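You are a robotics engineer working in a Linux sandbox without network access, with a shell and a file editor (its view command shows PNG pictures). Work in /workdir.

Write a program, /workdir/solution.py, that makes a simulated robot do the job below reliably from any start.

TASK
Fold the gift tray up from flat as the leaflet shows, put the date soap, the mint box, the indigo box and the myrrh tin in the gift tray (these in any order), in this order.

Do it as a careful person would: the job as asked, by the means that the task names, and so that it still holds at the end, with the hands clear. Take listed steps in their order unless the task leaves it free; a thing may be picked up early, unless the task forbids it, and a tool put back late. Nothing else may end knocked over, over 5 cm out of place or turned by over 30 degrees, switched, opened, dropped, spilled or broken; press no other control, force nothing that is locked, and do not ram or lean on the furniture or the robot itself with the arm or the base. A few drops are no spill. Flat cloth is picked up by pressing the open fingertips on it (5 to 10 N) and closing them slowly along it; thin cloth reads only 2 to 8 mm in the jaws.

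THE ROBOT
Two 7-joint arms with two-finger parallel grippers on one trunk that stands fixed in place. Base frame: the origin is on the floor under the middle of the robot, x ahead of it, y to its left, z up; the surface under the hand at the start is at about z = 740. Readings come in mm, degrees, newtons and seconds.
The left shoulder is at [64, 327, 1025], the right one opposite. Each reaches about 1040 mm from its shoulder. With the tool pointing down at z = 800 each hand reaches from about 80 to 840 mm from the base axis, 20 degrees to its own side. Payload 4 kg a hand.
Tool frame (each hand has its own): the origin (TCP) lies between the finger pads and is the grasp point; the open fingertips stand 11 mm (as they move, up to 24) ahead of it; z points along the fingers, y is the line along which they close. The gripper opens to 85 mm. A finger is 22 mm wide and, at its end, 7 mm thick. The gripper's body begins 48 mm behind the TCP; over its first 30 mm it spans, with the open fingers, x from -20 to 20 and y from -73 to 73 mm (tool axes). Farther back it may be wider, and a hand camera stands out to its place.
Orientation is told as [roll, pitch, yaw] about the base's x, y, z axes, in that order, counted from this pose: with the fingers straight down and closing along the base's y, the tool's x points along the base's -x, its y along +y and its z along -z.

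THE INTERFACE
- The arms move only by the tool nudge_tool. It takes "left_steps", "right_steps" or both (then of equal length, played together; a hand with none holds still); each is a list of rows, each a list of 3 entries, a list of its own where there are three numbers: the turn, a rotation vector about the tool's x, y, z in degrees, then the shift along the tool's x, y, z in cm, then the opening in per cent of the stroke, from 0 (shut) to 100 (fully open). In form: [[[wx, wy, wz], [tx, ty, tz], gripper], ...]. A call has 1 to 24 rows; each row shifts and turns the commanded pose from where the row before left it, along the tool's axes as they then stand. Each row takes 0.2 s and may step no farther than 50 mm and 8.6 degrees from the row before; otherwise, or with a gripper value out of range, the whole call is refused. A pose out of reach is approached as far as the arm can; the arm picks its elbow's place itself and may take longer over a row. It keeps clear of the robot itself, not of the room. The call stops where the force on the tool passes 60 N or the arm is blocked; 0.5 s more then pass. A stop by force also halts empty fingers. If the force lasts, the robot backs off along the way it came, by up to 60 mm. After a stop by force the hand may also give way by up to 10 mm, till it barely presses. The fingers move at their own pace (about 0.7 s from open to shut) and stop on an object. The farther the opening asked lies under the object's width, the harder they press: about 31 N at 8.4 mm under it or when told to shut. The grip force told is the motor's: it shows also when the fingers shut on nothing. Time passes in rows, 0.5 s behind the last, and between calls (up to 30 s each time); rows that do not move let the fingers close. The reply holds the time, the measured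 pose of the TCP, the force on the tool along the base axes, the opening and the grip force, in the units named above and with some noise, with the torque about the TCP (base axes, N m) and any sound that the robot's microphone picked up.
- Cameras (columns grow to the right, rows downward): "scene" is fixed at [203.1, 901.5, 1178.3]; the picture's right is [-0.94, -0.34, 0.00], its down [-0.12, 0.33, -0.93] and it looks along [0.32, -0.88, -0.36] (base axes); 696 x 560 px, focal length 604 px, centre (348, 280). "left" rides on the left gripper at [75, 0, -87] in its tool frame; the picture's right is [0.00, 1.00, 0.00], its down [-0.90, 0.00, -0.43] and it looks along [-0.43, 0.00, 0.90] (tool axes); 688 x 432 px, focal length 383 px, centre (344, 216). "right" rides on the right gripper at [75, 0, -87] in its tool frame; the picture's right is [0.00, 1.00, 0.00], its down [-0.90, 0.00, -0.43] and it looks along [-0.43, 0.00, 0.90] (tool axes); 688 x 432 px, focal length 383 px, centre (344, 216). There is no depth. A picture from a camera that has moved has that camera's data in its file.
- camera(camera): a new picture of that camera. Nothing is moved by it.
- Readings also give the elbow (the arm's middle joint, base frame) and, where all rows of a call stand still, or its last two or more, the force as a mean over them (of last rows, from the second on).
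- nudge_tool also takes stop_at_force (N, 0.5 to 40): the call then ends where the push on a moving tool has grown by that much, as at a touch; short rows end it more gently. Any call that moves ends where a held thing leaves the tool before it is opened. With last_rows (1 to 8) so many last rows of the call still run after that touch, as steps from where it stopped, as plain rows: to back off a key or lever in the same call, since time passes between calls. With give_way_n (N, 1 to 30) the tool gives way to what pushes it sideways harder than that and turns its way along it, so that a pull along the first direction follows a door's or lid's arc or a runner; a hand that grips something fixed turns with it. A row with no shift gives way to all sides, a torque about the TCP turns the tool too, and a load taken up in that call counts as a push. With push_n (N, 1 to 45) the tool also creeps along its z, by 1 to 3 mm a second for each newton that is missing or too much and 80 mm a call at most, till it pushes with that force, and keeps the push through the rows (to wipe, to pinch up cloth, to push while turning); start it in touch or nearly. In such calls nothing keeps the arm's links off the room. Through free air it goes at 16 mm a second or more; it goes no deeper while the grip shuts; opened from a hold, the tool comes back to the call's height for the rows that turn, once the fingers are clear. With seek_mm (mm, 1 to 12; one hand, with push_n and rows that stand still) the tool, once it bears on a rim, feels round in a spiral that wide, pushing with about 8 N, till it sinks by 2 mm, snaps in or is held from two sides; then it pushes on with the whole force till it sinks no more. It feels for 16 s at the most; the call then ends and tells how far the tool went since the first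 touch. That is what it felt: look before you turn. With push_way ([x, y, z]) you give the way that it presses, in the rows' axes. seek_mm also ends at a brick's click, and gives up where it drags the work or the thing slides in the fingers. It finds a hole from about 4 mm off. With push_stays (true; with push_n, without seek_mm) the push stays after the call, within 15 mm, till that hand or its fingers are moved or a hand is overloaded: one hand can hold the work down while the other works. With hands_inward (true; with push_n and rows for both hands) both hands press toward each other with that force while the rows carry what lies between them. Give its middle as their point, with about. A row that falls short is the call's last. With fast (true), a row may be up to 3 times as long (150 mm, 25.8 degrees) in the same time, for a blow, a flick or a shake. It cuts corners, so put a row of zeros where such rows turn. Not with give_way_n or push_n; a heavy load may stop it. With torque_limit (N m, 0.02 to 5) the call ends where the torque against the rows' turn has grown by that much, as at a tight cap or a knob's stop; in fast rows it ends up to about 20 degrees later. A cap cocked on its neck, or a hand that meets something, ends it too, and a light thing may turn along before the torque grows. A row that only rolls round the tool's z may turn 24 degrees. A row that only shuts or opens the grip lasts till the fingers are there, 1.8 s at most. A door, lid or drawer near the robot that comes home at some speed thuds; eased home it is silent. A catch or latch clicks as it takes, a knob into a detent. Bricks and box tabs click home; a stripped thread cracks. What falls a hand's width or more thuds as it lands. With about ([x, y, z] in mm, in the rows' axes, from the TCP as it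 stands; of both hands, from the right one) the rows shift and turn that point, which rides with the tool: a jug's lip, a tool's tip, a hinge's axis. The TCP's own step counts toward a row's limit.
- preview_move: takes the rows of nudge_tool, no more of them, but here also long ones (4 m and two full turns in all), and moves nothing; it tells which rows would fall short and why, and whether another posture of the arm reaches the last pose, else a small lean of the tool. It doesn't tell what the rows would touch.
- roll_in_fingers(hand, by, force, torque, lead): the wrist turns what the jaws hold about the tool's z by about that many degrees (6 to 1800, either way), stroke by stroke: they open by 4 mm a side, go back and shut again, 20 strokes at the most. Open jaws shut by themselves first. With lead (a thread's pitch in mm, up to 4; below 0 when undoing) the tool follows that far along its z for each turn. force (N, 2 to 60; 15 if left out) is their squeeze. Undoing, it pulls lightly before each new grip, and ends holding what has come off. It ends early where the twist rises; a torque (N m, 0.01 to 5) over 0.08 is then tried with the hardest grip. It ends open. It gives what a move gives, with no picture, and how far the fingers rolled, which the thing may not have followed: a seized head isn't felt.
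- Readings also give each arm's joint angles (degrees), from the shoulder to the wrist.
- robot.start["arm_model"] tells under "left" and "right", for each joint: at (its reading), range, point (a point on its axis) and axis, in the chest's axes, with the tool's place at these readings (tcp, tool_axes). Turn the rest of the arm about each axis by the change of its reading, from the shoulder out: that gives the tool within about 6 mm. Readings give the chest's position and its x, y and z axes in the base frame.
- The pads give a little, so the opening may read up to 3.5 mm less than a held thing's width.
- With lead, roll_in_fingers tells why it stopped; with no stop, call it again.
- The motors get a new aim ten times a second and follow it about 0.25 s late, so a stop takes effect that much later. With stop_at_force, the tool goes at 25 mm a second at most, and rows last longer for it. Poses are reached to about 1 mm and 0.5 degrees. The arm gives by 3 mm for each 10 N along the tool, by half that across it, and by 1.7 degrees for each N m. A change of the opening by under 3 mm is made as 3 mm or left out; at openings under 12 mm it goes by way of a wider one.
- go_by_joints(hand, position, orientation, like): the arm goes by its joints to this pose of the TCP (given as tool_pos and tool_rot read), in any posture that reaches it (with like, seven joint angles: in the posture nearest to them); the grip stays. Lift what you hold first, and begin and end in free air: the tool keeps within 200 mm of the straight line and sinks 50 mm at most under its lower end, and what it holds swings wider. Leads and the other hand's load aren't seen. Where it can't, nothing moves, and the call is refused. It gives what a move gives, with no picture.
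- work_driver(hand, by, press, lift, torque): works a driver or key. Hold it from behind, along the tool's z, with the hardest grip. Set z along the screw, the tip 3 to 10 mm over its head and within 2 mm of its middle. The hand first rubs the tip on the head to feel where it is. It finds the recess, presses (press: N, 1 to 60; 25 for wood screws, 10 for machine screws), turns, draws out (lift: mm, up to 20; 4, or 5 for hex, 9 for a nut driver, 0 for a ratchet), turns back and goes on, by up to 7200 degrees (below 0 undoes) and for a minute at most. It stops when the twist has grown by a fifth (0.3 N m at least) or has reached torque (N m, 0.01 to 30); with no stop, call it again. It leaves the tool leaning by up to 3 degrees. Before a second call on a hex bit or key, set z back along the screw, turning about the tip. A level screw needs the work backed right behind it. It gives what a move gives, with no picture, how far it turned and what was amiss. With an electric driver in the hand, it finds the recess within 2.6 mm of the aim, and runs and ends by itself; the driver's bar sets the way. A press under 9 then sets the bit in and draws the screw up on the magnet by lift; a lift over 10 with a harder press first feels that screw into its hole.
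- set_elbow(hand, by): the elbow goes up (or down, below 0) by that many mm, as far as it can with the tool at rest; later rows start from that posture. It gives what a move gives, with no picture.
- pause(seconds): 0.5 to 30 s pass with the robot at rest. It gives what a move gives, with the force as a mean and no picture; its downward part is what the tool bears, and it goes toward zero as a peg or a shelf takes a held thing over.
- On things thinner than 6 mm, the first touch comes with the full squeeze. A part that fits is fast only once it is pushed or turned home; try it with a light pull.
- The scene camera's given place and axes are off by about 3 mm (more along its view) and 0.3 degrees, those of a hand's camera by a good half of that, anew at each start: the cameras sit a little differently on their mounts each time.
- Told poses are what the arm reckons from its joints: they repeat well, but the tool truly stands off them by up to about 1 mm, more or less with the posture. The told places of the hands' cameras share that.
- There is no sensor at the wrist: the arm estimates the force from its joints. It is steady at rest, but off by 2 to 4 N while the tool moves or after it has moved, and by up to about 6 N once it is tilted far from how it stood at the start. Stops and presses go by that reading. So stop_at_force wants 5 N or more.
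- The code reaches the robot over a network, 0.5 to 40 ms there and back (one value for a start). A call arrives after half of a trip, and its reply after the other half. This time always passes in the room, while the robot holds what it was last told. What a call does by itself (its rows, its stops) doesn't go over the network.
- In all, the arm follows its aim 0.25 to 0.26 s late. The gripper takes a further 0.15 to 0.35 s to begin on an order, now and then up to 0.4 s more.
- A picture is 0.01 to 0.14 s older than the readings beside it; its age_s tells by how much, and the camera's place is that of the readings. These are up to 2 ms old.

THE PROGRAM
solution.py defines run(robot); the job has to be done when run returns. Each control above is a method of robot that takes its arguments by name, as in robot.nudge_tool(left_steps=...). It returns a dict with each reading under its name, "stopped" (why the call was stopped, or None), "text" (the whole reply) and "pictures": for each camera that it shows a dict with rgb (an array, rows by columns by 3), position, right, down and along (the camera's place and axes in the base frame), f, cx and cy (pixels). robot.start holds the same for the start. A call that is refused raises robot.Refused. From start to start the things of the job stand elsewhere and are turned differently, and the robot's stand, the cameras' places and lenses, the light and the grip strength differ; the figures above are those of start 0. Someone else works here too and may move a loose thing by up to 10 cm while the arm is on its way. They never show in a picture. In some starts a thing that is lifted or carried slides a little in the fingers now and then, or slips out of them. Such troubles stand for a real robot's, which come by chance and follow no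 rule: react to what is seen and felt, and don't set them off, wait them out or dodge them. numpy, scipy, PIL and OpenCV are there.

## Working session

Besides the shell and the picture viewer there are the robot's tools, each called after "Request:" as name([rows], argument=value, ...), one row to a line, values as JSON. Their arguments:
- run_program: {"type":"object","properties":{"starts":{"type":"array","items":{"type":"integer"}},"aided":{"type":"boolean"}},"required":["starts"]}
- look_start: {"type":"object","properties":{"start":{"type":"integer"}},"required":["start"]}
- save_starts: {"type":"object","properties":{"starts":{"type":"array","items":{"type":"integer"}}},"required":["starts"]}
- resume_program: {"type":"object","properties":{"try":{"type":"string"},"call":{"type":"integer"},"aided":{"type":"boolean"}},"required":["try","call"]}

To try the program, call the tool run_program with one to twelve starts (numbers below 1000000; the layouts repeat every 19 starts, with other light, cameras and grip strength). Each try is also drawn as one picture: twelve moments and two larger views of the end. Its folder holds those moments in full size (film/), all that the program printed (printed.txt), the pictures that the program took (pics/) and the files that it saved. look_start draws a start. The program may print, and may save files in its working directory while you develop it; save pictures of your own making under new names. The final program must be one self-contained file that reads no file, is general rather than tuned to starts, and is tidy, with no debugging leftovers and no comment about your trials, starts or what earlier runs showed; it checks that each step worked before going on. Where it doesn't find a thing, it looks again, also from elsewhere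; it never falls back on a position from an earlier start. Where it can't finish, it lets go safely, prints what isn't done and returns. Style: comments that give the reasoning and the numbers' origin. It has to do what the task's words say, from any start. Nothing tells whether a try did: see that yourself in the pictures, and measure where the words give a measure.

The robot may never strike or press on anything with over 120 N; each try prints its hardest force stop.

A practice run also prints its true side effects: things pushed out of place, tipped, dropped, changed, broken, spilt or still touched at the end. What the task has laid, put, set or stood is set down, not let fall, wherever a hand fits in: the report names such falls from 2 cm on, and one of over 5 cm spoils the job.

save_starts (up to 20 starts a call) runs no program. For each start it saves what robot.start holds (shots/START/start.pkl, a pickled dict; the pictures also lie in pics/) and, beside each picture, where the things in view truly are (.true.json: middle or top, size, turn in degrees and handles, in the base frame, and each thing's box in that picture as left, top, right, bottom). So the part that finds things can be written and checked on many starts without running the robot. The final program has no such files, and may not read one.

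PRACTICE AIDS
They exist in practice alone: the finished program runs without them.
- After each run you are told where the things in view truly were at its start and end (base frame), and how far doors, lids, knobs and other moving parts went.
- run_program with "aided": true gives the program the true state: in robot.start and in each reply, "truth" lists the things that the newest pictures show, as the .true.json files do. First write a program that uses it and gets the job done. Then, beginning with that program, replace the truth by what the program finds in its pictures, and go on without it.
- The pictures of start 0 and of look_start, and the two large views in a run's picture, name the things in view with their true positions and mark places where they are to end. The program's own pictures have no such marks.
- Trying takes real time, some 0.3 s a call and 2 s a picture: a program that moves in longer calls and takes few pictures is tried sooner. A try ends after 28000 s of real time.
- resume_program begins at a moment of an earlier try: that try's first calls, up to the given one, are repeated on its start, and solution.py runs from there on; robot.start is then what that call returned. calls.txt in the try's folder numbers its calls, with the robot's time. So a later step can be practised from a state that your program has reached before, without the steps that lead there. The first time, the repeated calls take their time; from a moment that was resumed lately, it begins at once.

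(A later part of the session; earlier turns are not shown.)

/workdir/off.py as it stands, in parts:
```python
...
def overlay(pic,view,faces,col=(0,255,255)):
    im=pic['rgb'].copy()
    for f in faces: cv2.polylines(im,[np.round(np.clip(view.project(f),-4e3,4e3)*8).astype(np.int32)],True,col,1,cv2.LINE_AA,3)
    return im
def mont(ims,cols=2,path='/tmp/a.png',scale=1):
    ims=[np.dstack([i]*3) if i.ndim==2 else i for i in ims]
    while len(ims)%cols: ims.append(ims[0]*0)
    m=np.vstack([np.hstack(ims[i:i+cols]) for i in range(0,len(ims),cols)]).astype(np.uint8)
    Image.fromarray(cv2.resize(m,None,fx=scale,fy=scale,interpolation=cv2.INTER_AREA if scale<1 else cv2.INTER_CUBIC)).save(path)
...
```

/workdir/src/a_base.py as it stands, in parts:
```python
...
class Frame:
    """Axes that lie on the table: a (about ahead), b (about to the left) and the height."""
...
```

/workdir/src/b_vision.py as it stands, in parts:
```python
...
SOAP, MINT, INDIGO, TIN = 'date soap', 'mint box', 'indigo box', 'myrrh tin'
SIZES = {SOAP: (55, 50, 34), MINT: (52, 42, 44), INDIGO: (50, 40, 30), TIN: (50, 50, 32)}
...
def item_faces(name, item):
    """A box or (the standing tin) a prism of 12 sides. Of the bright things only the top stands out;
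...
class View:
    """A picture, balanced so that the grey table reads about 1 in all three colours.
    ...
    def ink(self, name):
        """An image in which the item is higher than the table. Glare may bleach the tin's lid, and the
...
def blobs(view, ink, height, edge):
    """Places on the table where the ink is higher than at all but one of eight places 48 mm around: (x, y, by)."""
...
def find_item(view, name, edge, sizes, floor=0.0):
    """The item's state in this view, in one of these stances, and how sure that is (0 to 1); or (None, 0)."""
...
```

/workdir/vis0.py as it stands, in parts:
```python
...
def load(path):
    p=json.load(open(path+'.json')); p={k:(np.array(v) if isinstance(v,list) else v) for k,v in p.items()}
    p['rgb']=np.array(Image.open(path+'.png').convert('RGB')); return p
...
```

Request:
run_program(starts=[57,58,59,60,61,62,63,64,65,73])

```text
start 57: the program ran to its end; ended at 867 s after 500 calls; force stops 0; side effects: none; picture: runs/051_start57/film.png
truly, at the start (base frame, mm): gift tray middle [586.0, 111.0, 741.0], turned -82.0 degrees; date soap middle [629.0, 391.0, 757.0], turned 117.0 degrees; gift tray inside top [590.0, 111.0, 742.0], turned -82.0 degrees; mint box middle [400.0, 361.0, 762.0], turned -174.0 degrees; indigo box middle [532.0, -167.0, 755.0], turned 102.0 degrees; myrrh tin middle [519.0, -281.0, 756.0], turned -143.0 degrees; gift tray left inner wall middle [560.0, 297.0, 741.0], turned to 0.0 degrees (shut 90.0, open 0.0); gift tray left wall top middle [564.0, 270.0, 741.0], turned to 0.0 degrees (shut 90.0, open 0.0); gift tray left outer wall middle [568.0, 241.0, 741.0], turned to 0.0 degrees (shut 90.0, open 0.0); gift tray left front ear middle [478.0, 230.0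, 741.0], turned to 0.0 degrees (shut 90.0, open 0.0); gift tray left back ear middle [658.0, 255.0, 741.0], turned to 0.0 degrees (shut 90.0, open 0.0); gift tray right inner wall middle [612.0, -76.0, 741.0], turned to 0.0 degrees (shut 90.0, open 0.0); gift tray right front ear middle [515.0, -33.0, 741.0], turned to 0.0 degrees (shut 90.0, open 0.0); gift tray right wall top middle [608.0, -48.0, 741.0], turned to 0.0 degrees (shut 90.0, open 0.0); gift tray right outer wall middle [604.0, -20.0, 741.0], turned to 0.0 degrees (shut 90.0, open 0.0); gift tray right back ear middle [694.0, -8.0, 741.0], turned to 0.0 degrees (shut 90.0, open 0.0)
truly, at the end (base frame, mm): gift tray middle [460.0, 2.0, 741.0], turned -86.0 degrees; date soap middle [487.0, 47.0, 759.0], turned 95.0 degrees; gift tray inside top [464.0, 2.0, 742.0], turned -86.0 degrees; mint box middle [427.0, 42.0, 764.0], turned -176.0 degrees; indigo box middle [494.0, -37.0, 757.0], turned 94.0 degrees; myrrh tin middle [433.0, -42.0, 758.0], turned -139.0 degrees; gift tray left wall top middle [452.0, 106.0, 793.0], turned to 88.4 degrees (shut 90.0, open 0.0); gift tray right wall top middle [468.0, -101.0, 793.0], turned to 88.8 degrees (shut 90.0, open 0.0); gift tray left front ear middle [415.0, 103.0, 766.0], turned to 89.6 degrees (shut 90.0, open 0.0); gift tray left outer wall middle [452.0, 108.0, 767.0], turned to 89.5 degrees (shut 90.0, open 0.0); gift tray right front ear middle [431.0, -104.0, 766.0], turned to 89.6 degrees (shut 90.0, open 0.0); gift tray left inner wall middle [452.0, 103.0, 768.0], turned to 90.8 degrees (shut 90.0, open 0.0); gift tray right outer wall middle [468.0, -104.0, 767.0], turned to 89.5 degrees (shut 90.0, open 0.0); gift tray right inner wall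 middle [468.0, -99.0, 768.0], turned to 90.4 degrees (shut 90.0, open 0.0); gift tray left back ear middle [489.0, 108.0, 766.0], turned to 89.6 degrees (shut 90.0, open 0.0)
truly, parts that move: gift tray left inner wall turns from 90 (shut) to 0 (open) degrees: 0 at the start, 0 to 103.8 on the way, 90.8 at the end; gift tray left wall top turns from 90 (shut) to 0 (open) degrees: 0 at the start, 0 to 104 on the way, 88.4 at the end; gift tray left outer wall turns from 90 (shut) to 0 (open) degrees: 0 at the start, 0 to 90.5 on the way, 89.5 at the end; gift tray left front ear turns from 90 (shut) to 0 (open) degrees: 0 at the start, -33.3 to 145 on the way, 89.6 at the end; gift tray left back ear turns from 90 (shut) to 0 (open) degrees: 0 at the start, -27.7 to 144.3 on the way, 89.6 at the end; gift tray right inner wall turns from 90 (shut) to 0 (open) degrees: 0 at the start, -0.6 to 105.6 on the way, 90.4 at the end; gift tray right front ear turns from 90 (shut) to 0 (open) degrees: 0 at the start, -33.3 to 152.8 on the way, 89.6 at the end; gift tray right wall top turns from 90 (shut) to 0 (open) degrees: 0 at the start, 0 to 103.5 on the way, 88.8 at the end
The tray is folded and packed.

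start 58: the program ran to its end; ended at 805 s after 484 calls; force stops 0; side effects: none; picture: runs/051_start58/film.png
truly, at the start (base frame, mm): gift tray middle [373.0, 31.0, 741.0], turned -78.0 degrees; date soap middle [495.0, 301.0, 757.0], turned 108.0 degrees; gift tray inside top [377.0, 32.0, 742.0], turned -78.0 degrees; mint box middle [299.0, 323.0, 762.0], turned 166.0 degrees; indigo box middle [648.0, -259.0, 755.0], turned 151.0 degrees; myrrh tin middle [354.0, -259.0, 756.0], turned 127.0 degrees; gift tray right inner wall middle [414.0, -153.0, 741.0], turned to 0.0 degrees (shut 90.0, open 0.0); gift tray right wall top middle [408.0, -125.0, 741.0], turned to 0.0 degrees (shut 90.0, open 0.0); gift tray left back ear middle [433.0, 180.0, 741.0], turned to 0.0 degrees (shut 90.0, open 0.0); gift tray right back ear middle [490.0, -79.0, 741.0], turned to 0.0 degrees (shut 90.0, open 0.0); gift tray right outer wall middle [402.0, -98.0, 741.0], turned to 0.0 degrees (shut 90.0, open 0.0); gift tray left inner wall middle [333.0, 215.0, 741.0], turned to 0.0 degrees (shut 90.0, open 0.0); gift tray left wall top middle [339.0, 188.0, 741.0], turned to 0.0 degrees (shut 90.0, open 0.0); gift tray left outer wall middle [345.0, 160.0, 741.0], turned to 0.0 degrees (shut 90.0, open 0.0); gift tray right front ear middle [313.0, -118.0, 741.0], turned to 0.0 degrees (shut 90.0, open 0.0); gift tray back wall middle [463.0, 51.0, 741.0], turned to 0.0 degrees (shut 90.0, open 0.0)
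truly, at the end (base frame, mm): gift tray middle [385.0, 3.0, 741.0], turned -92.0 degrees; date soap middle [419.0, 44.0, 759.0], turned 89.0 degrees; gift tray inside top [389.0, 3.0, 742.0], turned -92.0 degrees; mint box middle [356.0, 45.0, 764.0], turned 179.0 degrees; indigo box middle [414.0, -39.0, 757.0], turned 178.0 degrees; myrrh tin middle [354.0, -37.0, 758.0], turned 124.0 degrees; gift tray left wall top middle [388.0, 107.0, 793.0], turned to 88.9 degrees (shut 90.0, open 0.0); gift tray right wall top middle [382.0, -100.0, 793.0], turned to 88.6 degrees (shut 90.0, open 0.0); gift tray left outer wall middle [388.0, 109.0, 767.0], turned to 89.5 degrees (shut 90.0, open 0.0); gift tray left inner wall middle [388.0, 104.0, 768.0], turned to 90.3 degrees (shut 90.0, open 0.0); gift tray right outer wall middle [382.0, -103.0, 767.0], turned to 89.5 degrees (shut 90.0, open 0.0); gift tray left front ear middle [351.0, 108.0, 766.0], turned to 89.6 degrees (shut 90.0, open 0.0); gift tray right inner wall middle [382.0, -98.0, 768.0], turned to 90.6 degrees (shut 90.0, open 0.0); gift tray left back ear middle [425.0, 106.0, 766.0], turned to 89.6 degrees (shut 90.0, open 0.0); gift tray right front ear middle [345.0, -99.0, 766.0], turned to 89.6 degrees (shut 90.0, open 0.0)
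truly, parts that move: gift tray right inner wall turns from 90 (shut) to 0 (open) degrees: 0 at the start, -0.4 to 105.8 on the way, 90.6 at the end; gift tray right wall top turns from 90 (shut) to 0 (open) degrees: 0 at the start, 0 to 103.7 on the way, 88.6 at the end; gift tray left back ear turns from 90 (shut) to 0 (open) degrees: 0 at the start, -20.1 to 143.8 on the way, 89.6 at the end; gift tray right back ear turns from 90 (shut) to 0 (open) degrees: 0 at the start, -20.1 to 150.1 on the way, 89.6 at the end; gift tray right outer wall turns from 90 (shut) to 0 (open) degrees: 0 at the start, 0 to 90.9 on the way, 89.5 at the end; gift tray left inner wall turns from 90 (shut) to 0 (open) degrees: 0 at the start, -0.2 to 105.7 on the way, 90.3 at the end; gift tray left wall top turns from 90 (shut) to 0 (open) degrees: 0 at the start, 0 to 103.9 on the way, 88.9 at the end; gift tray left outer wall turns from 90 (shut) to 0 (open) degrees: 0 at the start, 0 to 90.5 on the way, 89.5 at the end
fold the right ears: an ear still stands out
The tray is folded and packed.

start 59: the program ran to its end; ended at 820 s after 488 calls; force stops 0; side effects: none; picture: runs/051_start59/film.png
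truly, at the start (base frame, mm): gift tray middle [436.0, -44.0, 741.0], turned -78.0 degrees; date soap middle [612.0, 182.0, 757.0], turned -16.0 degrees; gift tray inside top [439.0, -43.0, 742.0], turned -78.0 degrees; mint box middle [420.0, 326.0, 762.0], turned -138.0 degrees; indigo box middle [607.0, -305.0, 755.0], turned -81.0 degrees; myrrh tin middle [362.0, -323.0, 756.0], turned 36.0 degrees; gift tray left back ear middle [495.0, 106.0, 741.0], turned to 0.0 degrees (shut 90.0, open 0.0); gift tray left inner wall middle [395.0, 140.0, 741.0], turned to 0.0 degrees (shut 90.0, open 0.0); gift tray left wall top middle [401.0, 113.0, 741.0], turned to 0.0 degrees (shut 90.0, open 0.0); gift tray left outer wall middle [407.0, 85.0, 741.0], turned to 0.0 degrees (shut 90.0, open 0.0); gift tray right inner wall middle [476.0, -227.0, 741.0], turned to 0.0 degrees (shut 90.0, open 0.0); gift tray right wall top middle [470.0, -200.0, 741.0], turned to 0.0 degrees (shut 90.0, open 0.0); gift tray left front ear middle [319.0, 67.0, 741.0], turned to 0.0 degrees (shut 90.0, open 0.0); gift tray right outer wall middle [464.0, -172.0, 741.0], turned to 0.0 degrees (shut 90.0, open 0.0); gift tray right front ear middle [376.0, -193.0, 741.0], turned to 0.0 degrees (shut 90.0, open 0.0); gift tray back wall middle [525.0, -24.0, 741.0], turned to 0.0 degrees (shut 90.0, open 0.0)
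truly, at the end (base frame, mm): gift tray middle [395.0, -7.0, 741.0], turned -91.0 degrees; date soap middle [428.0, 35.0, 759.0], turned -2.0 degrees; gift tray inside top [399.0, -7.0, 742.0], turned -91.0 degrees; mint box middle [365.0, 37.0, 764.0], turned 179.0 degrees; indigo box middle [426.0, -50.0, 757.0], turned -92.0 degrees; myrrh tin middle [365.0, -48.0, 758.0], turned 35.0 degrees; gift tray right wall top middle [393.0, -110.0, 793.0], turned to 90.2 degrees (shut 90.0, open 0.0); gift tray left wall top middle [397.0, 97.0, 793.0], turned to 88.4 degrees (shut 90.0, open 0.0); gift tray right outer wall middle [392.0, -113.0, 767.0], turned to 89.5 degrees (shut 90.0, open 0.0); gift tray right inner wall middle [393.0, -107.0, 767.0], turned to 89.0 degrees (shut 90.0, open 0.0); gift tray right front ear middle [355.0, -109.0, 766.0], turned to 89.6 degrees (shut 90.0, open 0.0); gift tray left outer wall middle [397.0, 99.0, 767.0], turned to 89.5 degrees (shut 90.0, open 0.0); gift tray left front ear middle [360.0, 98.0, 766.0], turned to 89.6 degrees (shut 90.0, open 0.0); gift tray left inner wall middle [397.0, 94.0, 768.0], turned to 90.8 degrees (shut 90.0, open 0.0); gift tray left back ear middle [434.0, 96.0, 766.0], turned to 89.6 degrees (shut 90.0, open 0.0)
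truly, parts that move: gift tray left back ear turns from 90 (shut) to 0 (open) degrees: 0 at the start, -28.1 to 145.1 on the way, 89.6 at the end; gift tray left inner wall turns from 90 (shut) to 0 (open) degrees: 0 at the start, -0.1 to 103.5 on the way, 90.8 at the end; gift tray left wall top turns from 90 (shut) to 0 (open) degrees: 0 at the start, 0 to 103.8 on the way, 88.4 at the end; gift tray left outer wall turns from 90 (shut) to 0 (open) degrees: 0 at the start, 0 to 90.5 on the way, 89.5 at the end; gift tray right inner wall turns from 90 (shut) to 0 (open) degrees: 0 at the start, 0 to 99.5 on the way, 89 at the end; gift tray right wall top turns from 90 (shut) to 0 (open) degrees: 0 at the start, -0.2 to 101.7 on the way, 90.2 at the end; gift tray left front ear turns from 90 (shut) to 0 (open) degrees: 0 at the start, -40.3 to 146.3 on the way, 89.6 at the end; gift tray right outer wall turns from 90 (shut) to 0 (open) degrees: 0 at the start, -0.1 to 90.8 on the way, 89.5 at the end
The tray is folded and packed.

start 60: the program ran to its end; ended at 849 s after 483 calls; force stops 0; side effects: none; picture: runs/051_start60/film.png
truly, at the start (base frame, mm): gift tray middle [436.0, -101.0, 741.0], turned 19.0 degrees; date soap middle [313.0, 128.0, 757.0], turned -146.0 degrees; gift tray inside top [435.0, -97.0, 742.0], turned 19.0 degrees; mint box middle [386.0, 263.0, 762.0], turned -117.0 degrees; indigo box middle [533.0, -268.0, 755.0], turned -57.0 degrees; myrrh tin middle [542.0, -422.0, 756.0], turned -140.0 degrees; gift tray right back ear middle [532.0, 28.0, 741.0], turned to 0.0 degrees (shut 90.0, open 0.0); gift tray back wall middle [406.0, -14.0, 741.0], turned to 0.0 degrees (shut 90.0, open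 0.0); gift tray right outer wall middle [561.0, -57.0, 741.0], turned to 0.0 degrees (shut 90.0, open 0.0); gift tray right wall top middle [588.0, -48.0, 741.0], turned to 0.0 degrees (shut 90.0, open 0.0); gift tray right inner wall middle [614.0, -39.0, 741.0], turned to 0.0 degrees (shut 90.0, open 0.0); gift tray front wall middle [467.0, -188.0, 741.0], turned to 0.0 degrees (shut 90.0, open 0.0); gift tray left back ear middle [281.0, -59.0, 741.0], turned to 0.0 degrees (shut 90.0, open 0.0); gift tray right front ear middle [592.0, -142.0, 741.0], turned to 0.0 degrees (shut 90.0, open 0.0); gift tray left outer wall middle [312.0, -144.0, 741.0], turned to 0.0 degrees (shut 90.0, open 0.0); leaflet middle [769.0, -14.0, 873.0], turned -101.0 degrees
truly, at the end (base frame, mm): gift tray middle [389.0, 3.0, 741.0], turned 89.0 degrees; date soap middle [419.0, 44.0, 759.0], turned 178.0 degrees; gift tray inside top [385.0, 3.0, 742.0], turned 89.0 degrees; mint box middle [360.0, 46.0, 764.0], turned -91.0 degrees; indigo box middle [420.0, -40.0, 757.0], turned -1.0 degrees; myrrh tin middle [358.0, -38.0, 758.0], turned -141.0 degrees; gift tray right wall top middle [392.0, 107.0, 793.0], turned to 88.3 degrees (shut 90.0, open 0.0); gift tray left wall top middle [387.0, -101.0, 793.0], turned to 88.3 degrees (shut 90.0, open 0.0); gift tray right outer wall middle [392.0, 109.0, 767.0], turned to 89.5 degrees (shut 90.0, open 0.0); gift tray right inner wall middle [391.0, 104.0, 768.0], turned to 90.9 degrees (shut 90.0, open 0.0); gift tray right back ear middle [355.0, 107.0, 766.0], turned to 89.6 degrees (shut 90.0, open 0.0); gift tray left outer wall middle [387.0, -103.0, 767.0], turned to 89.5 degrees (shut 90.0, open 0.0); gift tray left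 inner wall middle [387.0, -98.0, 768.0], turned to 90.9 degrees (shut 90.0, open 0.0); gift tray right front ear middle [428.0, 106.0, 766.0], turned to 89.6 degrees (shut 90.0, open 0.0); gift tray left back ear middle [350.0, -100.0, 766.0], turned to 89.6 degrees (shut 90.0, open 0.0)
truly, parts that move: gift tray right back ear turns from 90 (shut) to 0 (open) degrees: 0 at the start, -35 to 147 on the way, 89.6 at the end; gift tray back wall turns from 90 (shut) to 0 (open) degrees: 0 at the start, 0 to 151.5 on the way, 89.3 at the end; gift tray right outer wall turns from 90 (shut) to 0 (open) degrees: 0 at the start, 0 to 90.5 on the way, 89.5 at the end; gift tray right wall top turns from 90 (shut) to 0 (open) degrees: 0 at the start, 0 to 103.9 on the way, 88.3 at the end; gift tray right inner wall turns from 90 (shut) to 0 (open) degrees: 0 at the start, 0 to 105.8 on the way, 90.9 at the end; gift tray front wall turns from 90 (shut) to 0 (open) degrees: 0 at the start, 0 to 150.8 on the way, 89.4 at the end; gift tray left back ear turns from 90 (shut) to 0 (open) degrees: 0 at the start, -35 to 151.7 on the way, 89.6 at the end; gift tray right front ear turns from 90 (shut) to 0 (open) degrees: 0 at the start, -31.4 to 146.2 on the way, 89.6 at the end
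The tray is folded and packed.

start 61: the program ran to its end; ended at 924 s after 564 calls; force stops 0; side effects: none; picture: runs/051_start61/film.png
truly, at the start (base frame, mm): gift tray middle [563.0, -37.0, 741.0], turned 99.0 degrees; date soap middle [416.0, 307.0, 757.0], turned -32.0 degrees; gift tray inside top [559.0, -37.0, 742.0], turned 99.0 degrees; mint box middle [627.0, 281.0, 762.0], turned -55.0 degrees; indigo box middle [722.0, -357.0, 755.0], turned -104.0 degrees; myrrh tin middle [749.0, -255.0, 756.0], turned 64.0 degrees; gift tray right back ear middle [453.0, 80.0, 741.0], turned to 0.0 degrees (shut 90.0, open 0.0); gift tray right inner wall middle [534.0, 149.0, 741.0], turned to 0.0 degrees (shut 90.0, open 0.0); gift tray right wall top middle [538.0, 122.0, 741.0], turned to 0.0 degrees (shut 90.0, open 0.0); gift tray right outer wall middle [543.0, 94.0, 741.0], turned to 0.0 degrees (shut 90.0, open 0.0); gift tray back wall middle [472.0, -51.0, 741.0], turned to 0.0 degrees (shut 90.0, open 0.0); gift tray right front ear middle [632.0, 109.0, 741.0], turned to 0.0 degrees (shut 90.0, open 0.0); gift tray front wall middle [654.0, -22.0, 741.0], turned to 0.0 degrees (shut 90.0, open 0.0)
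truly, at the end (base frame, mm): gift tray middle [486.0, 13.0, 741.0], turned 97.0 degrees; date soap middle [512.0, 58.0, 759.0], turned -83.0 degrees; gift tray inside top [482.0, 13.0, 742.0], turned 97.0 degrees; mint box middle [451.0, 50.0, 764.0], turned -83.0 degrees; indigo box middle [523.0, -25.0, 757.0], turned -83.0 degrees; myrrh tin middle [462.0, -33.0, 758.0], turned 71.0 degrees; gift tray right wall top middle [474.0, 116.0, 793.0], turned to 89.6 degrees (shut 90.0, open 0.0); gift tray left wall top middle [498.0, -90.0, 793.0], turned to 88.6 degrees (shut 90.0, open 0.0); gift tray right back ear middle [437.0, 111.0, 766.0], turned to 89.6 degrees (shut 90.0, open 0.0); gift tray right outer wall middle [473.0, 118.0, 767.0], turned to 89.5 degrees (shut 90.0, open 0.0); gift tray right inner wall middle [474.0, 113.0, 767.0], turned to 89.6 degrees (shut 90.0, open 0.0); gift tray left back ear middle [462.0, -94.0, 766.0], turned to 89.6 degrees (shut 90.0, open 0.0)
truly, parts that move: gift tray right back ear turns from 90 (shut) to 0 (open) degrees: 0 at the start, -35.7 to 146.1 on the way, 89.6 at the end; gift tray right inner wall turns from 90 (shut) to 0 (open) degrees: 0 at the start, -0.5 to 92.5 on the way, 89.6 at the end; gift tray right wall top turns from 90 (shut) to 0 (open) degrees: 0 at the start, 0 to 103.8 on the way, 89.6 at the end; gift tray right outer wall turns from 90 (shut) to 0 (open) degrees: 0 at the start, 0 to 90.5 on the way, 89.5 at the end; gift tray back wall turns from 90 (shut) to 0 (open) degrees: 0 at the start, 0 to 151.7 on the way, 89.4 at the end; gift tray right front ear turns from 90 (shut) to 0 (open) degrees: 0 at the start, -27.7 to 147.9 on the way, 89.6 at the end; gift tray front wall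 turns from 90 (shut) to 0 (open) degrees: 0 at the start, 0 to 149.7 on the way, 89.4 at the end; gift tray left back ear turns from 90 (shut) to 0 (open) degrees: 0 at the start, -35.7 to 149.6 on the way, 89.6 at the end
The tray is folded and packed.

start 62: the program ran to its end; ended at 896 s after 564 calls; force stops 0; side effects: none; picture: runs/051_start62/film.png
truly, at the start (base frame, mm): gift tray middle [439.0, -63.0, 741.0], turned 80.0 degrees; date soap middle [385.0, 323.0, 757.0], turned -172.0 degrees; gift tray inside top [435.0, -62.0, 742.0], turned 80.0 degrees; mint box middle [479.0, 262.0, 762.0], turned 107.0 degrees; indigo box middle [631.0, -201.0, 755.0], turned -6.0 degrees; myrrh tin middle [529.0, -480.0, 756.0], turned 58.0 degrees; gift tray right inner wall middle [472.0, 122.0, 741.0], turned to 0.0 degrees (shut 90.0, open 0.0); gift tray right wall top middle [467.0, 95.0, 741.0], turned to 0.0 degrees (shut 90.0, open 0.0); gift tray right front ear middle [552.0, 51.0, 741.0], turned to 0.0 degrees (shut 90.0, open 0.0); gift tray right outer wall middle [462.0, 67.0, 741.0], turned to 0.0 degrees (shut 90.0, open 0.0); gift tray right back ear middle [373.0, 84.0, 741.0], turned to 0.0 degrees (shut 90.0, open 0.0); gift tray front wall middle [529.0, -79.0, 741.0], turned to 0.0 degrees (shut 90.0, open 0.0); gift tray left inner wall middle [405.0, -248.0, 741.0], turned to 0.0 degrees (shut 90.0, open 0.0); gift tray left wall top middle [410.0, -221.0, 741.0], turned to 0.0 degrees (shut 90.0, open 0.0); gift tray left front ear middle [504.0, -210.0, 741.0], turned to 0.0 degrees (shut 90.0, open 0.0); gift tray left outer wall middle [415.0, -193.0, 741.0], turned to 0.0 degrees (shut 90.0, open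 0.0)
truly, at the end (base frame, mm): gift tray middle [390.0, 21.0, 741.0], turned 96.0 degrees; date soap middle [417.0, 66.0, 759.0], turned -174.0 degrees; gift tray inside top [386.0, 20.0, 742.0], turned 96.0 degrees; mint box middle [354.0, 59.0, 764.0], turned 96.0 degrees; indigo box middle [427.0, -19.0, 757.0], turned 6.0 degrees; myrrh tin middle [364.0, -25.0, 758.0], turned 64.0 degrees; gift tray right wall top middle [379.0, 124.0, 793.0], turned to 87.7 degrees (shut 90.0, open 0.0); gift tray left wall top middle [401.0, -83.0, 793.0], turned to 88.6 degrees (shut 90.0, open 0.0); gift tray right outer wall middle [379.0, 126.0, 767.0], turned to 89.5 degrees (shut 90.0, open 0.0); gift tray right inner wall middle [380.0, 121.0, 768.0], turned to 91.5 degrees (shut 90.0, open 0.0); gift tray right front ear middle [416.0, 127.0, 766.0], turned to 89.6 degrees (shut 90.0, open 0.0); gift tray right back ear middle [343.0, 120.0, 766.0], turned to 89.6 degrees (shut 90.0, open 0.0); gift tray left outer wall middle [401.0, -85.0, 767.0], turned to 89.5 degrees (shut 90.0, open 0.0); gift tray left back ear middle [364.0, -86.0, 766.0], turned to 89.6 degrees (shut 90.0, open 0.0); gift tray left inner wall middle [401.0, -80.0, 768.0], turned to 90.6 degrees (shut 90.0, open 0.0)
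truly, parts that move: gift tray right inner wall turns from 90 (shut) to 0 (open) degrees: 0 at the start, -0.9 to 95.8 on the way, 91.5 at the end; gift tray right wall top turns from 90 (shut) to 0 (open) degrees: 0 at the start, 0 to 103.9 on the way, 87.7 at the end; gift tray right front ear turns from 90 (shut) to 0 (open) degrees: 0 at the start, -27.5 to 146.9 on the way, 89.6 at the end; gift tray right outer wall turns from 90 (shut) to 0 (open) degrees: 0 at the start, 0 to 90.5 on the way, 89.5 at the end; gift tray right back ear turns from 90 (shut) to 0 (open) degrees: 0 at the start, -30.2 to 145.9 on the way, 89.6 at the end; gift tray front wall turns from 90 (shut) to 0 (open) degrees: 0 at the start, 0 to 148.8 on the way, 89.4 at the end; gift tray left inner wall turns from 90 (shut) to 0 (open) degrees: 0 at the start, -0.3 to 96.1 on the way, 90.6 at the end; gift tray left wall top turns from 90 (shut) to 0 (open) degrees: 0 at the start, -0.3 to 103 on the way, 88.6 at the end
The tray is folded and packed.

start 63: the program ran to its end; ended at 1071 s after 652 calls; force stops 0; side effects: none; picture: runs/051_start63/film.png
truly, at the start (base frame, mm): gift tray middle [562.0, -154.0, 741.0], turned 80.0 degrees; date soap middle [679.0, 201.0, 757.0], turned 60.0 degrees; gift tray inside top [558.0, -154.0, 742.0], turned 80.0 degrees; mint box middle [645.0, 119.0, 762.0], turned 132.0 degrees; indigo box middle [383.0, -508.0, 755.0], turned 126.0 degrees; myrrh tin middle [643.0, -554.0, 756.0], turned 68.0 degrees; gift tray left inner wall middle [528.0, -340.0, 741.0], turned to 0.0 degrees (shut 90.0, open 0.0); gift tray left wall top middle [533.0, -312.0, 741.0], turned to 0.0 degrees (shut 90.0, open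 0.0); gift tray left outer wall middle [538.0, -284.0, 741.0], turned to 0.0 degrees (shut 90.0, open 0.0); gift tray left back ear middle [449.0, -269.0, 741.0], turned to 0.0 degrees (shut 90.0, open 0.0); gift tray left front ear middle [627.0, -301.0, 741.0], turned to 0.0 degrees (shut 90.0, open 0.0); gift tray back wall middle [471.0, -138.0, 741.0], turned to 0.0 degrees (shut 90.0, open 0.0); gift tray front wall middle [653.0, -171.0, 741.0], turned to 0.0 degrees (shut 90.0, open 0.0); gift tray right inner wall middle [596.0, 31.0, 741.0], turned to 0.0 degrees (shut 90.0, open 0.0); gift tray right wall top middle [591.0, 3.0, 741.0], turned to 0.0 degrees (shut 90.0, open 0.0); gift tray right back ear middle [497.0, -8.0, 741.0], turned to 0.0 degrees (shut 90.0, open 0.0)
truly, at the end (base frame, mm): gift tray middle [462.0, -7.0, 741.0], turned 87.0 degrees; date soap middle [496.0, 33.0, 759.0], turned -3.0 degrees; gift tray inside top [458.0, -7.0, 742.0], turned 87.0 degrees; mint box middle [445.0, 36.0, 764.0], turned 87.0 degrees; indigo box middle [490.0, -52.0, 757.0], turned 177.0 degrees; myrrh tin middle [428.0, -47.0, 758.0], turned 65.0 degrees; gift tray left wall top middle [457.0, -111.0, 793.0], turned to 88.9 degrees (shut 90.0, open 0.0); gift tray right wall top middle [468.0, 96.0, 793.0], turned to 88.5 degrees (shut 90.0, open 0.0); gift tray left back ear middle [420.0, -109.0, 766.0], turned to 89.6 degrees (shut 90.0, open 0.0); gift tray left outer wall middle [457.0, -113.0, 767.0], turned to 89.5 degrees (shut 90.0, open 0.0); gift tray left inner wall middle [457.0, -108.0, 768.0], turned to 90.3 degrees (shut 90.0, open 0.0); gift tray right back ear middle [431.0, 98.0, 766.0], turned to 89.6 degrees (shut 90.0, open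 0.0); gift tray right outer wall middle [468.0, 99.0, 767.0], turned to 89.5 degrees (shut 90.0, open 0.0); gift tray left front ear middle [494.0, -113.0, 766.0], turned to 89.6 degrees (shut 90.0, open 0.0); gift tray right inner wall middle [468.0, 94.0, 768.0], turned to 90.7 degrees (shut 90.0, open 0.0)
truly, parts that move: gift tray left inner wall turns from 90 (shut) to 0 (open) degrees: 0 at the start, -0.1 to 105.5 on the way, 90.3 at the end; gift tray left wall top turns from 90 (shut) to 0 (open) degrees: 0 at the start, -0.3 to 103.4 on the way, 88.9 at the end; gift tray left outer wall turns from 90 (shut) to 0 (open) degrees: 0 at the start, 0 to 90.7 on the way, 89.5 at the end; gift tray left back ear turns from 90 (shut) to 0 (open) degrees: 0 at the start, -47.2 to 155.4 on the way, 89.6 at the end; gift tray left front ear turns from 90 (shut) to 0 (open) degrees: 0 at the start, -31.2 to 140.8 on the way, 89.6 at the end; gift tray back wall turns from 90 (shut) to 0 (open) degrees: 0 at the start, 0 to 154.2 on the way, 89.4 at the end; gift tray front wall turns from 90 (shut) to 0 (open) degrees: 0 at the start, 0 to 150.8 on the way, 89.4 at the end; gift tray right inner wall turns from 90 (shut) to 0 (open) degrees: 0 at the start, -0.3 to 105.7 on the way, 90.7 at the end
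The tray is folded and packed.

start 64: the program ran to its end; ended at 983 s after 615 calls; force stops 0; side effects: none; picture: runs/051_start64/film.png
truly, at the start (base frame, mm): gift tray middle [585.0, -18.0, 741.0], turned -118.0 degrees; date soap middle [482.0, 251.0, 757.0], turned 158.0 degrees; gift tray inside top [588.0, -20.0, 742.0], turned -118.0 degrees; mint box middle [658.0, 224.0, 762.0], turned 104.0 degrees; indigo box middle [684.0, -411.0, 755.0], turned 62.0 degrees; myrrh tin middle [784.0, -265.0, 756.0], turned -113.0 degrees; gift tray left front ear middle [569.0, 142.0, 741.0], turned to 0.0 degrees (shut 90.0, open 0.0); gift tray front wall middle [504.0, 26.0, 741.0], turned to 0.0 degrees (shut 90.0, open 0.0); gift tray left outer wall middle [648.0, 98.0, 741.0], turned to 0.0 degrees (shut 90.0, open 0.0); gift tray left wall top middle [661.0, 123.0, 741.0], turned to 0.0 degrees (shut 90.0, open 0.0); gift tray left inner wall middle [675.0, 147.0, 741.0], turned to 0.0 degrees (shut 90.0, open 0.0); gift tray right inner wall middle [495.0, -184.0, 741.0], turned to 0.0 degrees (shut 90.0, open 0.0); gift tray right wall top middle [508.0, -159.0, 741.0], turned to 0.0 degrees (shut 90.0, open 0.0); gift tray right outer wall middle [522.0, -134.0, 741.0], turned to 0.0 degrees (shut 90.0, open 0.0); gift tray right back ear middle [601.0, -178.0, 741.0], turned to 0.0 degrees (shut 90.0, open 0.0); gift tray right front ear middle [442.0, -92.0, 741.0], turned to 0.0 degrees (shut 90.0, open 0.0)
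truly, at the end (base frame, mm): gift tray middle [470.0, -10.0, 741.0], turned -95.0 degrees; date soap middle [504.0, 29.0, 759.0], turned 175.0 degrees; gift tray inside top [474.0, -10.0, 742.0], turned -95.0 degrees; mint box middle [442.0, 35.0, 764.0], turned 85.0 degrees; indigo box middle [497.0, -55.0, 757.0], turned 85.0 degrees; myrrh tin middle [438.0, -49.0, 758.0], turned -118.0 degrees; gift tray right wall top middle [461.0, -113.0, 793.0], turned to 88.9 degrees (shut 90.0, open 0.0); gift tray left wall top middle [479.0, 94.0, 793.0], turned to 87.3 degrees (shut 90.0, open 0.0); gift tray right front ear middle [424.0, -110.0, 766.0], turned to 89.6 degrees (shut 90.0, open 0.0); gift tray right outer wall middle [461.0, -115.0, 767.0], turned to 89.5 degrees (shut 90.0, open 0.0); gift tray right inner wall middle [461.0, -110.0, 768.0], turned to 90.3 degrees (shut 90.0, open 0.0); gift tray left front ear middle [442.0, 97.0, 766.0], turned to 89.6 degrees (shut 90.0, open 0.0); gift tray left outer wall middle [479.0, 96.0, 767.0], turned to 89.5 degrees (shut 90.0, open 0.0)
truly, parts that move: gift tray left front ear turns from 90 (shut) to 0 (open) degrees: 0 at the start, -35.3 to 147.5 on the way, 89.6 at the end; gift tray front wall turns from 90 (shut) to 0 (open) degrees: 0 at the start, 0 to 151.6 on the way, 89.3 at the end; gift tray left outer wall turns from 90 (shut) to 0 (open) degrees: 0 at the start, 0 to 90.5 on the way, 89.5 at the end; gift tray left wall top turns from 90 (shut) to 0 (open) degrees: 0 at the start, -0.5 to 103.8 on the way, 87.3 at the end; gift tray left inner wall turns from 90 (shut) to 0 (open) degrees: 0 at the start, -0.5 to 105 on the way, 91.9 at the end; gift tray right inner wall turns from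 90 (shut) to 0 (open) degrees: 0 at the start, 0 to 105.9 on the way, 90.3 at the end; gift tray right wall top turns from 90 (shut) to 0 (open) degrees: 0 at the start, -0.2 to 103.5 on the way, 88.9 at the end; gift tray right outer wall turns from 90 (shut) to 0 (open) degrees: 0 at the start, 0 to 90.8 on the way, 89.5 at the end
The tray is folded and packed.

start 65: the program ran to its end; ended at 932 s after 586 calls; force stops 0; side effects: none; picture: runs/051_start65/film.png
truly, at the start (base frame, mm): gift tray middle [519.0, -63.0, 741.0], turned -116.0 degrees; date soap middle [401.0, 200.0, 757.0], turned -48.0 degrees; gift tray inside top [523.0, -65.0, 742.0], turned -116.0 degrees; mint box middle [515.0, 238.0, 762.0], turned -16.0 degrees; indigo box middle [598.0, -353.0, 755.0], turned -132.0 degrees; myrrh tin middle [747.0, -254.0, 756.0], turned -82.0 degrees; gift tray right wall top middle [448.0, -207.0, 741.0], turned to 0.0 degrees (shut 90.0, open 0.0); gift tray right inner wall middle [436.0, -232.0, 741.0], turned to 0.0 degrees (shut 90.0, open 0.0); gift tray right back ear middle [542.0, -222.0, 741.0], turned to 0.0 degrees (shut 90.0, open 0.0); gift tray right outer wall middle [461.0, -182.0, 741.0], turned to 0.0 degrees (shut 90.0, open 0.0); gift tray right front ear middle [379.0, -142.0, 741.0], turned to 0.0 degrees (shut 90.0, open 0.0); gift tray back wall middle [602.0, -104.0, 741.0], turned to 0.0 degrees (shut 90.0, open 0.0); gift tray left front ear middle [497.0, 96.0, 741.0], turned to 0.0 degrees (shut 90.0, open 0.0); gift tray front wall middle [437.0, -22.0, 741.0], turned to 0.0 degrees (shut 90.0, open 0.0); gift tray left outer wall middle [578.0, 55.0, 741.0], turned to 0.0 degrees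 (shut 90.0, open 0.0); gift tray left wall top middle [590.0, 81.0, 741.0], turned to 0.0 degrees (shut 90.0, open 0.0)
truly, at the end (base frame, mm): gift tray middle [476.0, 2.0, 741.0], turned -85.0 degrees; date soap middle [502.0, 47.0, 759.0], turned -86.0 degrees; gift tray inside top [480.0, 2.0, 742.0], turned -85.0 degrees; mint box middle [442.0, 42.0, 764.0], turned 5.0 degrees; indigo box middle [508.0, -36.0, 757.0], turned -85.0 degrees; myrrh tin middle [447.0, -43.0, 758.0], turned -77.0 degrees; gift tray left wall top middle [467.0, 106.0, 793.0], turned to 88.5 degrees (shut 90.0, open 0.0); gift tray right wall top middle [484.0, -101.0, 793.0], turned to 88.6 degrees (shut 90.0, open 0.0); gift tray left front ear middle [430.0, 103.0, 766.0], turned to 89.6 degrees (shut 90.0, open 0.0); gift tray right front ear middle [447.0, -104.0, 766.0], turned to 89.6 degrees (shut 90.0, open 0.0); gift tray left outer wall middle [467.0, 108.0, 767.0], turned to 89.5 degrees (shut 90.0, open 0.0); gift tray left inner wall middle [468.0, 103.0, 768.0], turned to 90.7 degrees (shut 90.0, open 0.0); gift tray right outer wall middle [484.0, -104.0, 767.0], turned to 89.5 degrees (shut 90.0, open 0.0); gift tray right inner wall middle [484.0, -98.0, 768.0], turned to 90.6 degrees (shut 90.0, open 0.0)
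truly, parts that move: gift tray right wall top turns from 90 (shut) to 0 (open) degrees: 0 at the start, 0 to 103.3 on the way, 88.6 at the end; gift tray right inner wall turns from 90 (shut) to 0 (open) degrees: 0 at the start, 0 to 105.9 on the way, 90.6 at the end; gift tray right back ear turns from 90 (shut) to 0 (open) degrees: 0 at the start, -34.3 to 140.8 on the way, 89.6 at the end; gift tray right outer wall turns from 90 (shut) to 0 (open) degrees: 0 at the start, 0 to 90.6 on the way, 89.5 at the end; gift tray right front ear turns from 90 (shut) to 0 (open) degrees: 0 at the start, -41.7 to 151 on the way, 89.6 at the end; gift tray back wall turns from 90 (shut) to 0 (open) degrees: 0 at the start, 0 to 151.4 on the way, 89.6 at the end; gift tray left front ear turns from 90 (shut) to 0 (open) degrees: 0 at the start, -41.7 to 146.3 on the way, 89.6 at the end; gift tray front wall turns from 90 (shut) to 0 (open) degrees: 0 at the start, 0 to 153 on the way, 89.3 at the end
pack the mint box: the left hand met something at [564. 272. 798.]
The tray is folded and packed.

start 73: the program ran to its end; ended at 903 s after 534 calls; force stops 0; side effects: none; picture: runs/051_start73/film.png
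truly, at the start (base frame, mm): gift tray middle [404.0, -79.0, 741.0], turned 100.0 degrees; date soap middle [609.0, 241.0, 757.0], turned 96.0 degrees; gift tray inside top [400.0, -80.0, 742.0], turned 100.0 degrees; mint box middle [521.0, 173.0, 762.0], turned -29.0 degrees; indigo box middle [605.0, -453.0, 755.0], turned 131.0 degrees; myrrh tin middle [401.0, -538.0, 756.0], turned -32.0 degrees; gift tray left inner wall middle [437.0, -265.0, 741.0], turned to 0.0 degrees (shut 90.0, open 0.0); gift tray left wall top middle [432.0, -237.0, 741.0], turned to 0.0 degrees (shut 90.0, open 0.0); gift tray left outer wall middle [427.0, -209.0, 741.0], turned to 0.0 degrees (shut 90.0, open 0.0); gift tray left front ear middle [516.0, -194.0, 741.0], turned to 0.0 degrees (shut 90.0, open 0.0); gift tray right front ear middle [470.0, 67.0, 741.0], turned to 0.0 degrees (shut 90.0, open 0.0); gift tray left back ear middle [338.0, -226.0, 741.0], turned to 0.0 degrees (shut 90.0, open 0.0); gift tray right outer wall middle [381.0, 50.0, 741.0], turned to 0.0 degrees (shut 90.0, open 0.0); gift tray right wall top middle [376.0, 78.0, 741.0], turned to 0.0 degrees (shut 90.0, open 0.0); gift tray right inner wall middle [371.0, 106.0, 741.0], turned to 0.0 degrees (shut 90.0, open 0.0); gift tray front wall middle [495.0, -63.0, 741.0], turned to 0.0 degrees (shut 90.0, open 0.0)
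truly, at the end (base frame, mm): gift tray middle [389.0, -19.0, 741.0], turned 85.0 degrees; date soap middle [424.0, 20.0, 759.0], turned 85.0 degrees; gift tray inside top [385.0, -18.0, 742.0], turned 85.0 degrees; mint box middle [364.0, 26.0, 764.0], turned -6.0 degrees; indigo box middle [416.0, -63.0, 757.0], turned 175.0 degrees; myrrh tin middle [356.0, -58.0, 758.0], turned -37.0 degrees; gift tray left wall top middle [379.0, -122.0, 793.0], turned to 89.0 degrees (shut 90.0, open 0.0); gift tray right wall top middle [399.0, 85.0, 793.0], turned to 88.5 degrees (shut 90.0, open 0.0); gift tray left outer wall middle [379.0, -124.0, 767.0], turned to 89.5 degrees (shut 90.0, open 0.0); gift tray left inner wall middle [379.0, -119.0, 768.0], turned to 90.2 degrees (shut 90.0, open 0.0); gift tray left back ear middle [342.0, -118.0, 766.0], turned to 89.6 degrees (shut 90.0, open 0.0); gift tray right outer wall middle [399.0, 87.0, 767.0], turned to 89.5 degrees (shut 90.0, open 0.0); gift tray right back ear middle [362.0, 88.0, 766.0], turned to 89.6 degrees (shut 90.0, open 0.0); gift tray right inner wall middle [398.0, 82.0, 768.0], turned to 90.7 degrees (shut 90.0, open 0.0)
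truly, parts that move: gift tray left inner wall turns from 90 (shut) to 0 (open) degrees: 0 at the start, 0 to 102.3 on the way, 90.2 at the end; gift tray left wall top turns from 90 (shut) to 0 (open) degrees: 0 at the start, -0.1 to 103.8 on the way, 89 at the end; gift tray left outer wall turns from 90 (shut) to 0 (open) degrees: 0 at the start, -0.1 to 90.8 on the way, 89.5 at the end; gift tray left front ear turns from 90 (shut) to 0 (open) degrees: 0 at the start, -27.7 to 144.2 on the way, 89.6 at the end; gift tray right front ear turns from 90 (shut) to 0 (open) degrees: 0 at the start, -27.7 to 144.9 on the way, 89.6 at the end; gift tray left back ear turns from 90 (shut) to 0 (open) degrees: 0 at the start, -28 to 148.9 on the way, 89.6 at the end; gift tray right outer wall turns from 90 (shut) to 0 (open) degrees: 0 at the start, -0.1 to 90.5 on the way, 89.5 at the end; gift tray right wall top turns from 90 (shut) to 0 (open) degrees: 0 at the start, -0.1 to 103.6 on the way, 88.5 at the end
pack the date soap: the left hand was stopped: stopped in row 4 (left hand): the held thing left the tool; the commanded pose is now the measured one
The tray is folded and packed.
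```

View /workdir/runs/051_start63/film.png

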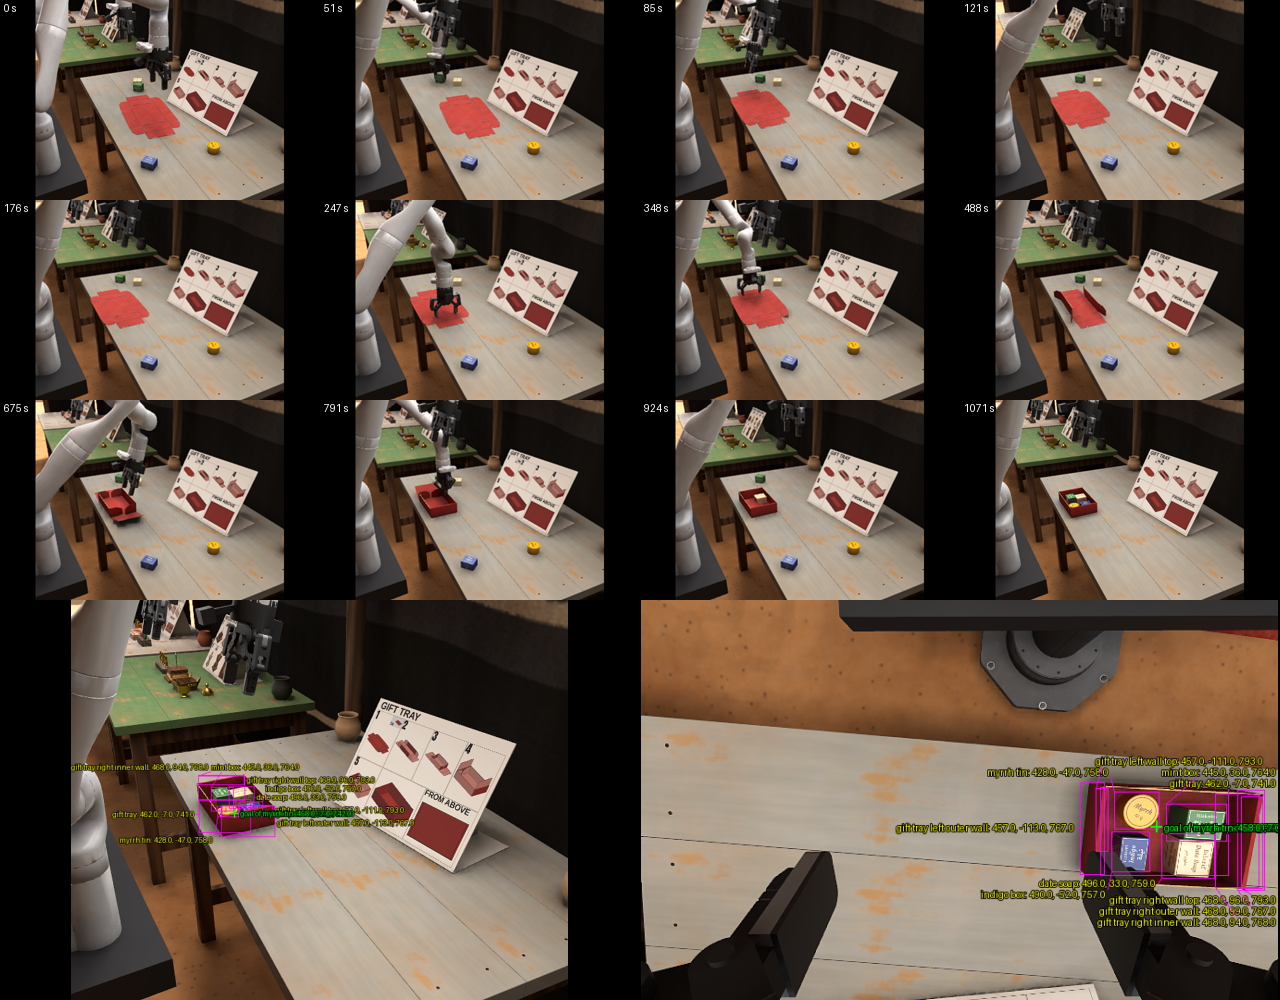

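```bash
cd /workdir; cp solution.py solution_v1.py; cp -r src src_bak4; cat > /tmp/t.py <<'E'
import glob,sys,numpy as np,cv2
from PIL import Image
def pics(run): return sorted(glob.glob(f'runs/{run}/pics/*.png'),key=lambda f:int(f.split('/')[-1].split('_')[0]))
def sheet(fs,cols=5,s=0.4):
    ims=[]
    for f in fs:
        im=cv2.resize(np.array(Image.open(f).convert('RGB')),(int(688*s),int(432*s)),interpolation=cv2.INTER_AREA); cv2.putText(im,f.split('/')[-1][:-4],(3,14),0,0.5,(255,255,0),1); ims.append(im)
    while len(ims)%cols: ims.append(ims[0]*0)
    Image.fromarray(np.vstack([np.hstack(ims[i:i+cols]) for i in range(0,len(ims),cols)])).save('/tmp/a.png')
fs=pics(sys.argv[1]); print(len(fs)); sheet(fs[int(sys.argv[2]):int(sys.argv[3]) or None],int(sys.argv[4]),float(sys.argv[5]))
E
cp /tmp/t.py sheet.py; python sheet.py 051_start63 -30 -18 4 0.5
```

```text
121
```

View /tmp/a.png

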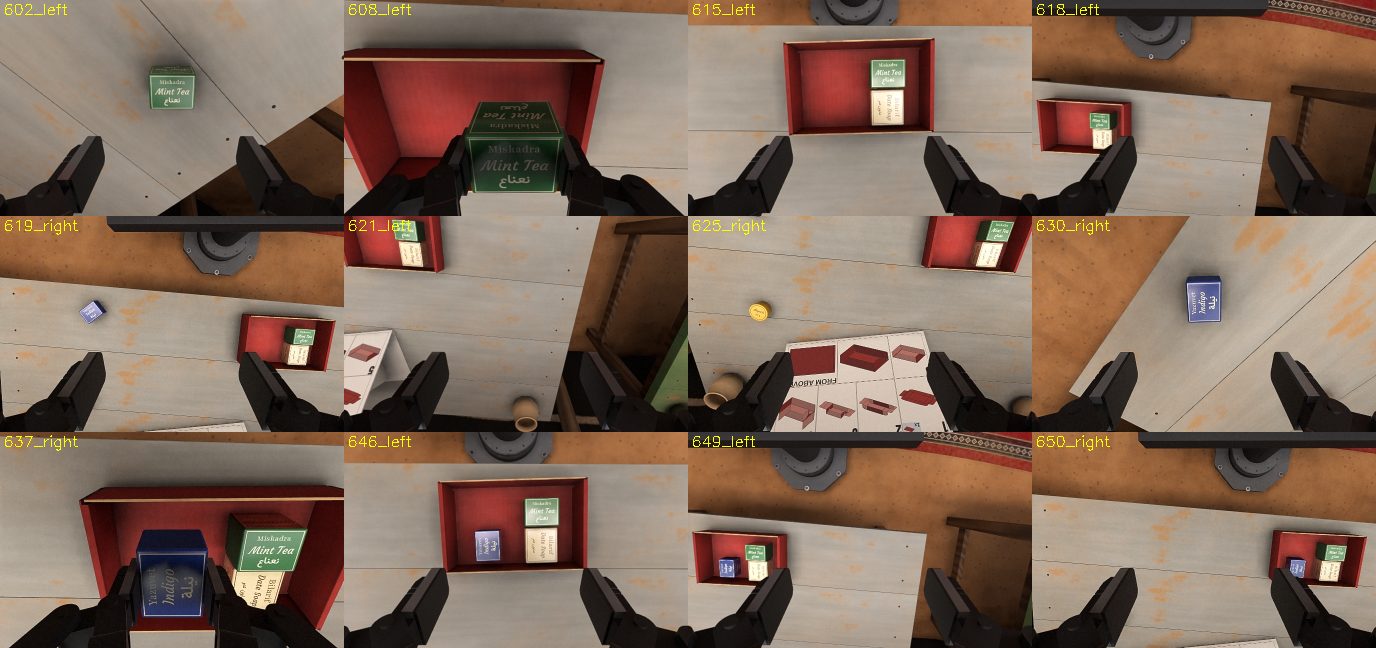

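```bash
cd /workdir && cat > /tmp/t.py <<'E'
from off import *
def pic(f):
    d=json.load(open(f[:-3]+'json')); d['rgb']=np.array(Image.open(f).convert('RGB')); return d
p=pic('runs/051_start63/pics/602_left.png'); v=View(p)
it,q=find_item(v,MINT,Frame(345,0,-6),[SIZES[MINT]]); print(it,q, list(blobs(v,v.ink(MINT),40,Frame(345,0,-6))))
mont([overlay(p,v,item_faces(MINT,it))[100:260,260:430],np.clip(v.ink(MINT)*700,0,255)[100:260,260:430]],scale=3)
E
./py /tmp/t.py; cp /tmp/a.png /tmp/b.png; python sheet.py 051_start73 -44 -29 5 0.4; cp /tmp/a.png /tmp/c.png;  python sheet.py 051_start65 -38 -28 5 0.4
```

```text
{'x': np.float64(605.1417285706207), 'y': np.float64(291.3698057497869), 'z': 0.0, 'size': (52, 42, 44), 'yaw': np.float64(131.51750796982049)} 1.0 [(np.float64(603.6690591110463), np.float64(290.23716642848615), np.float32(0.30352616))]
96
120
```

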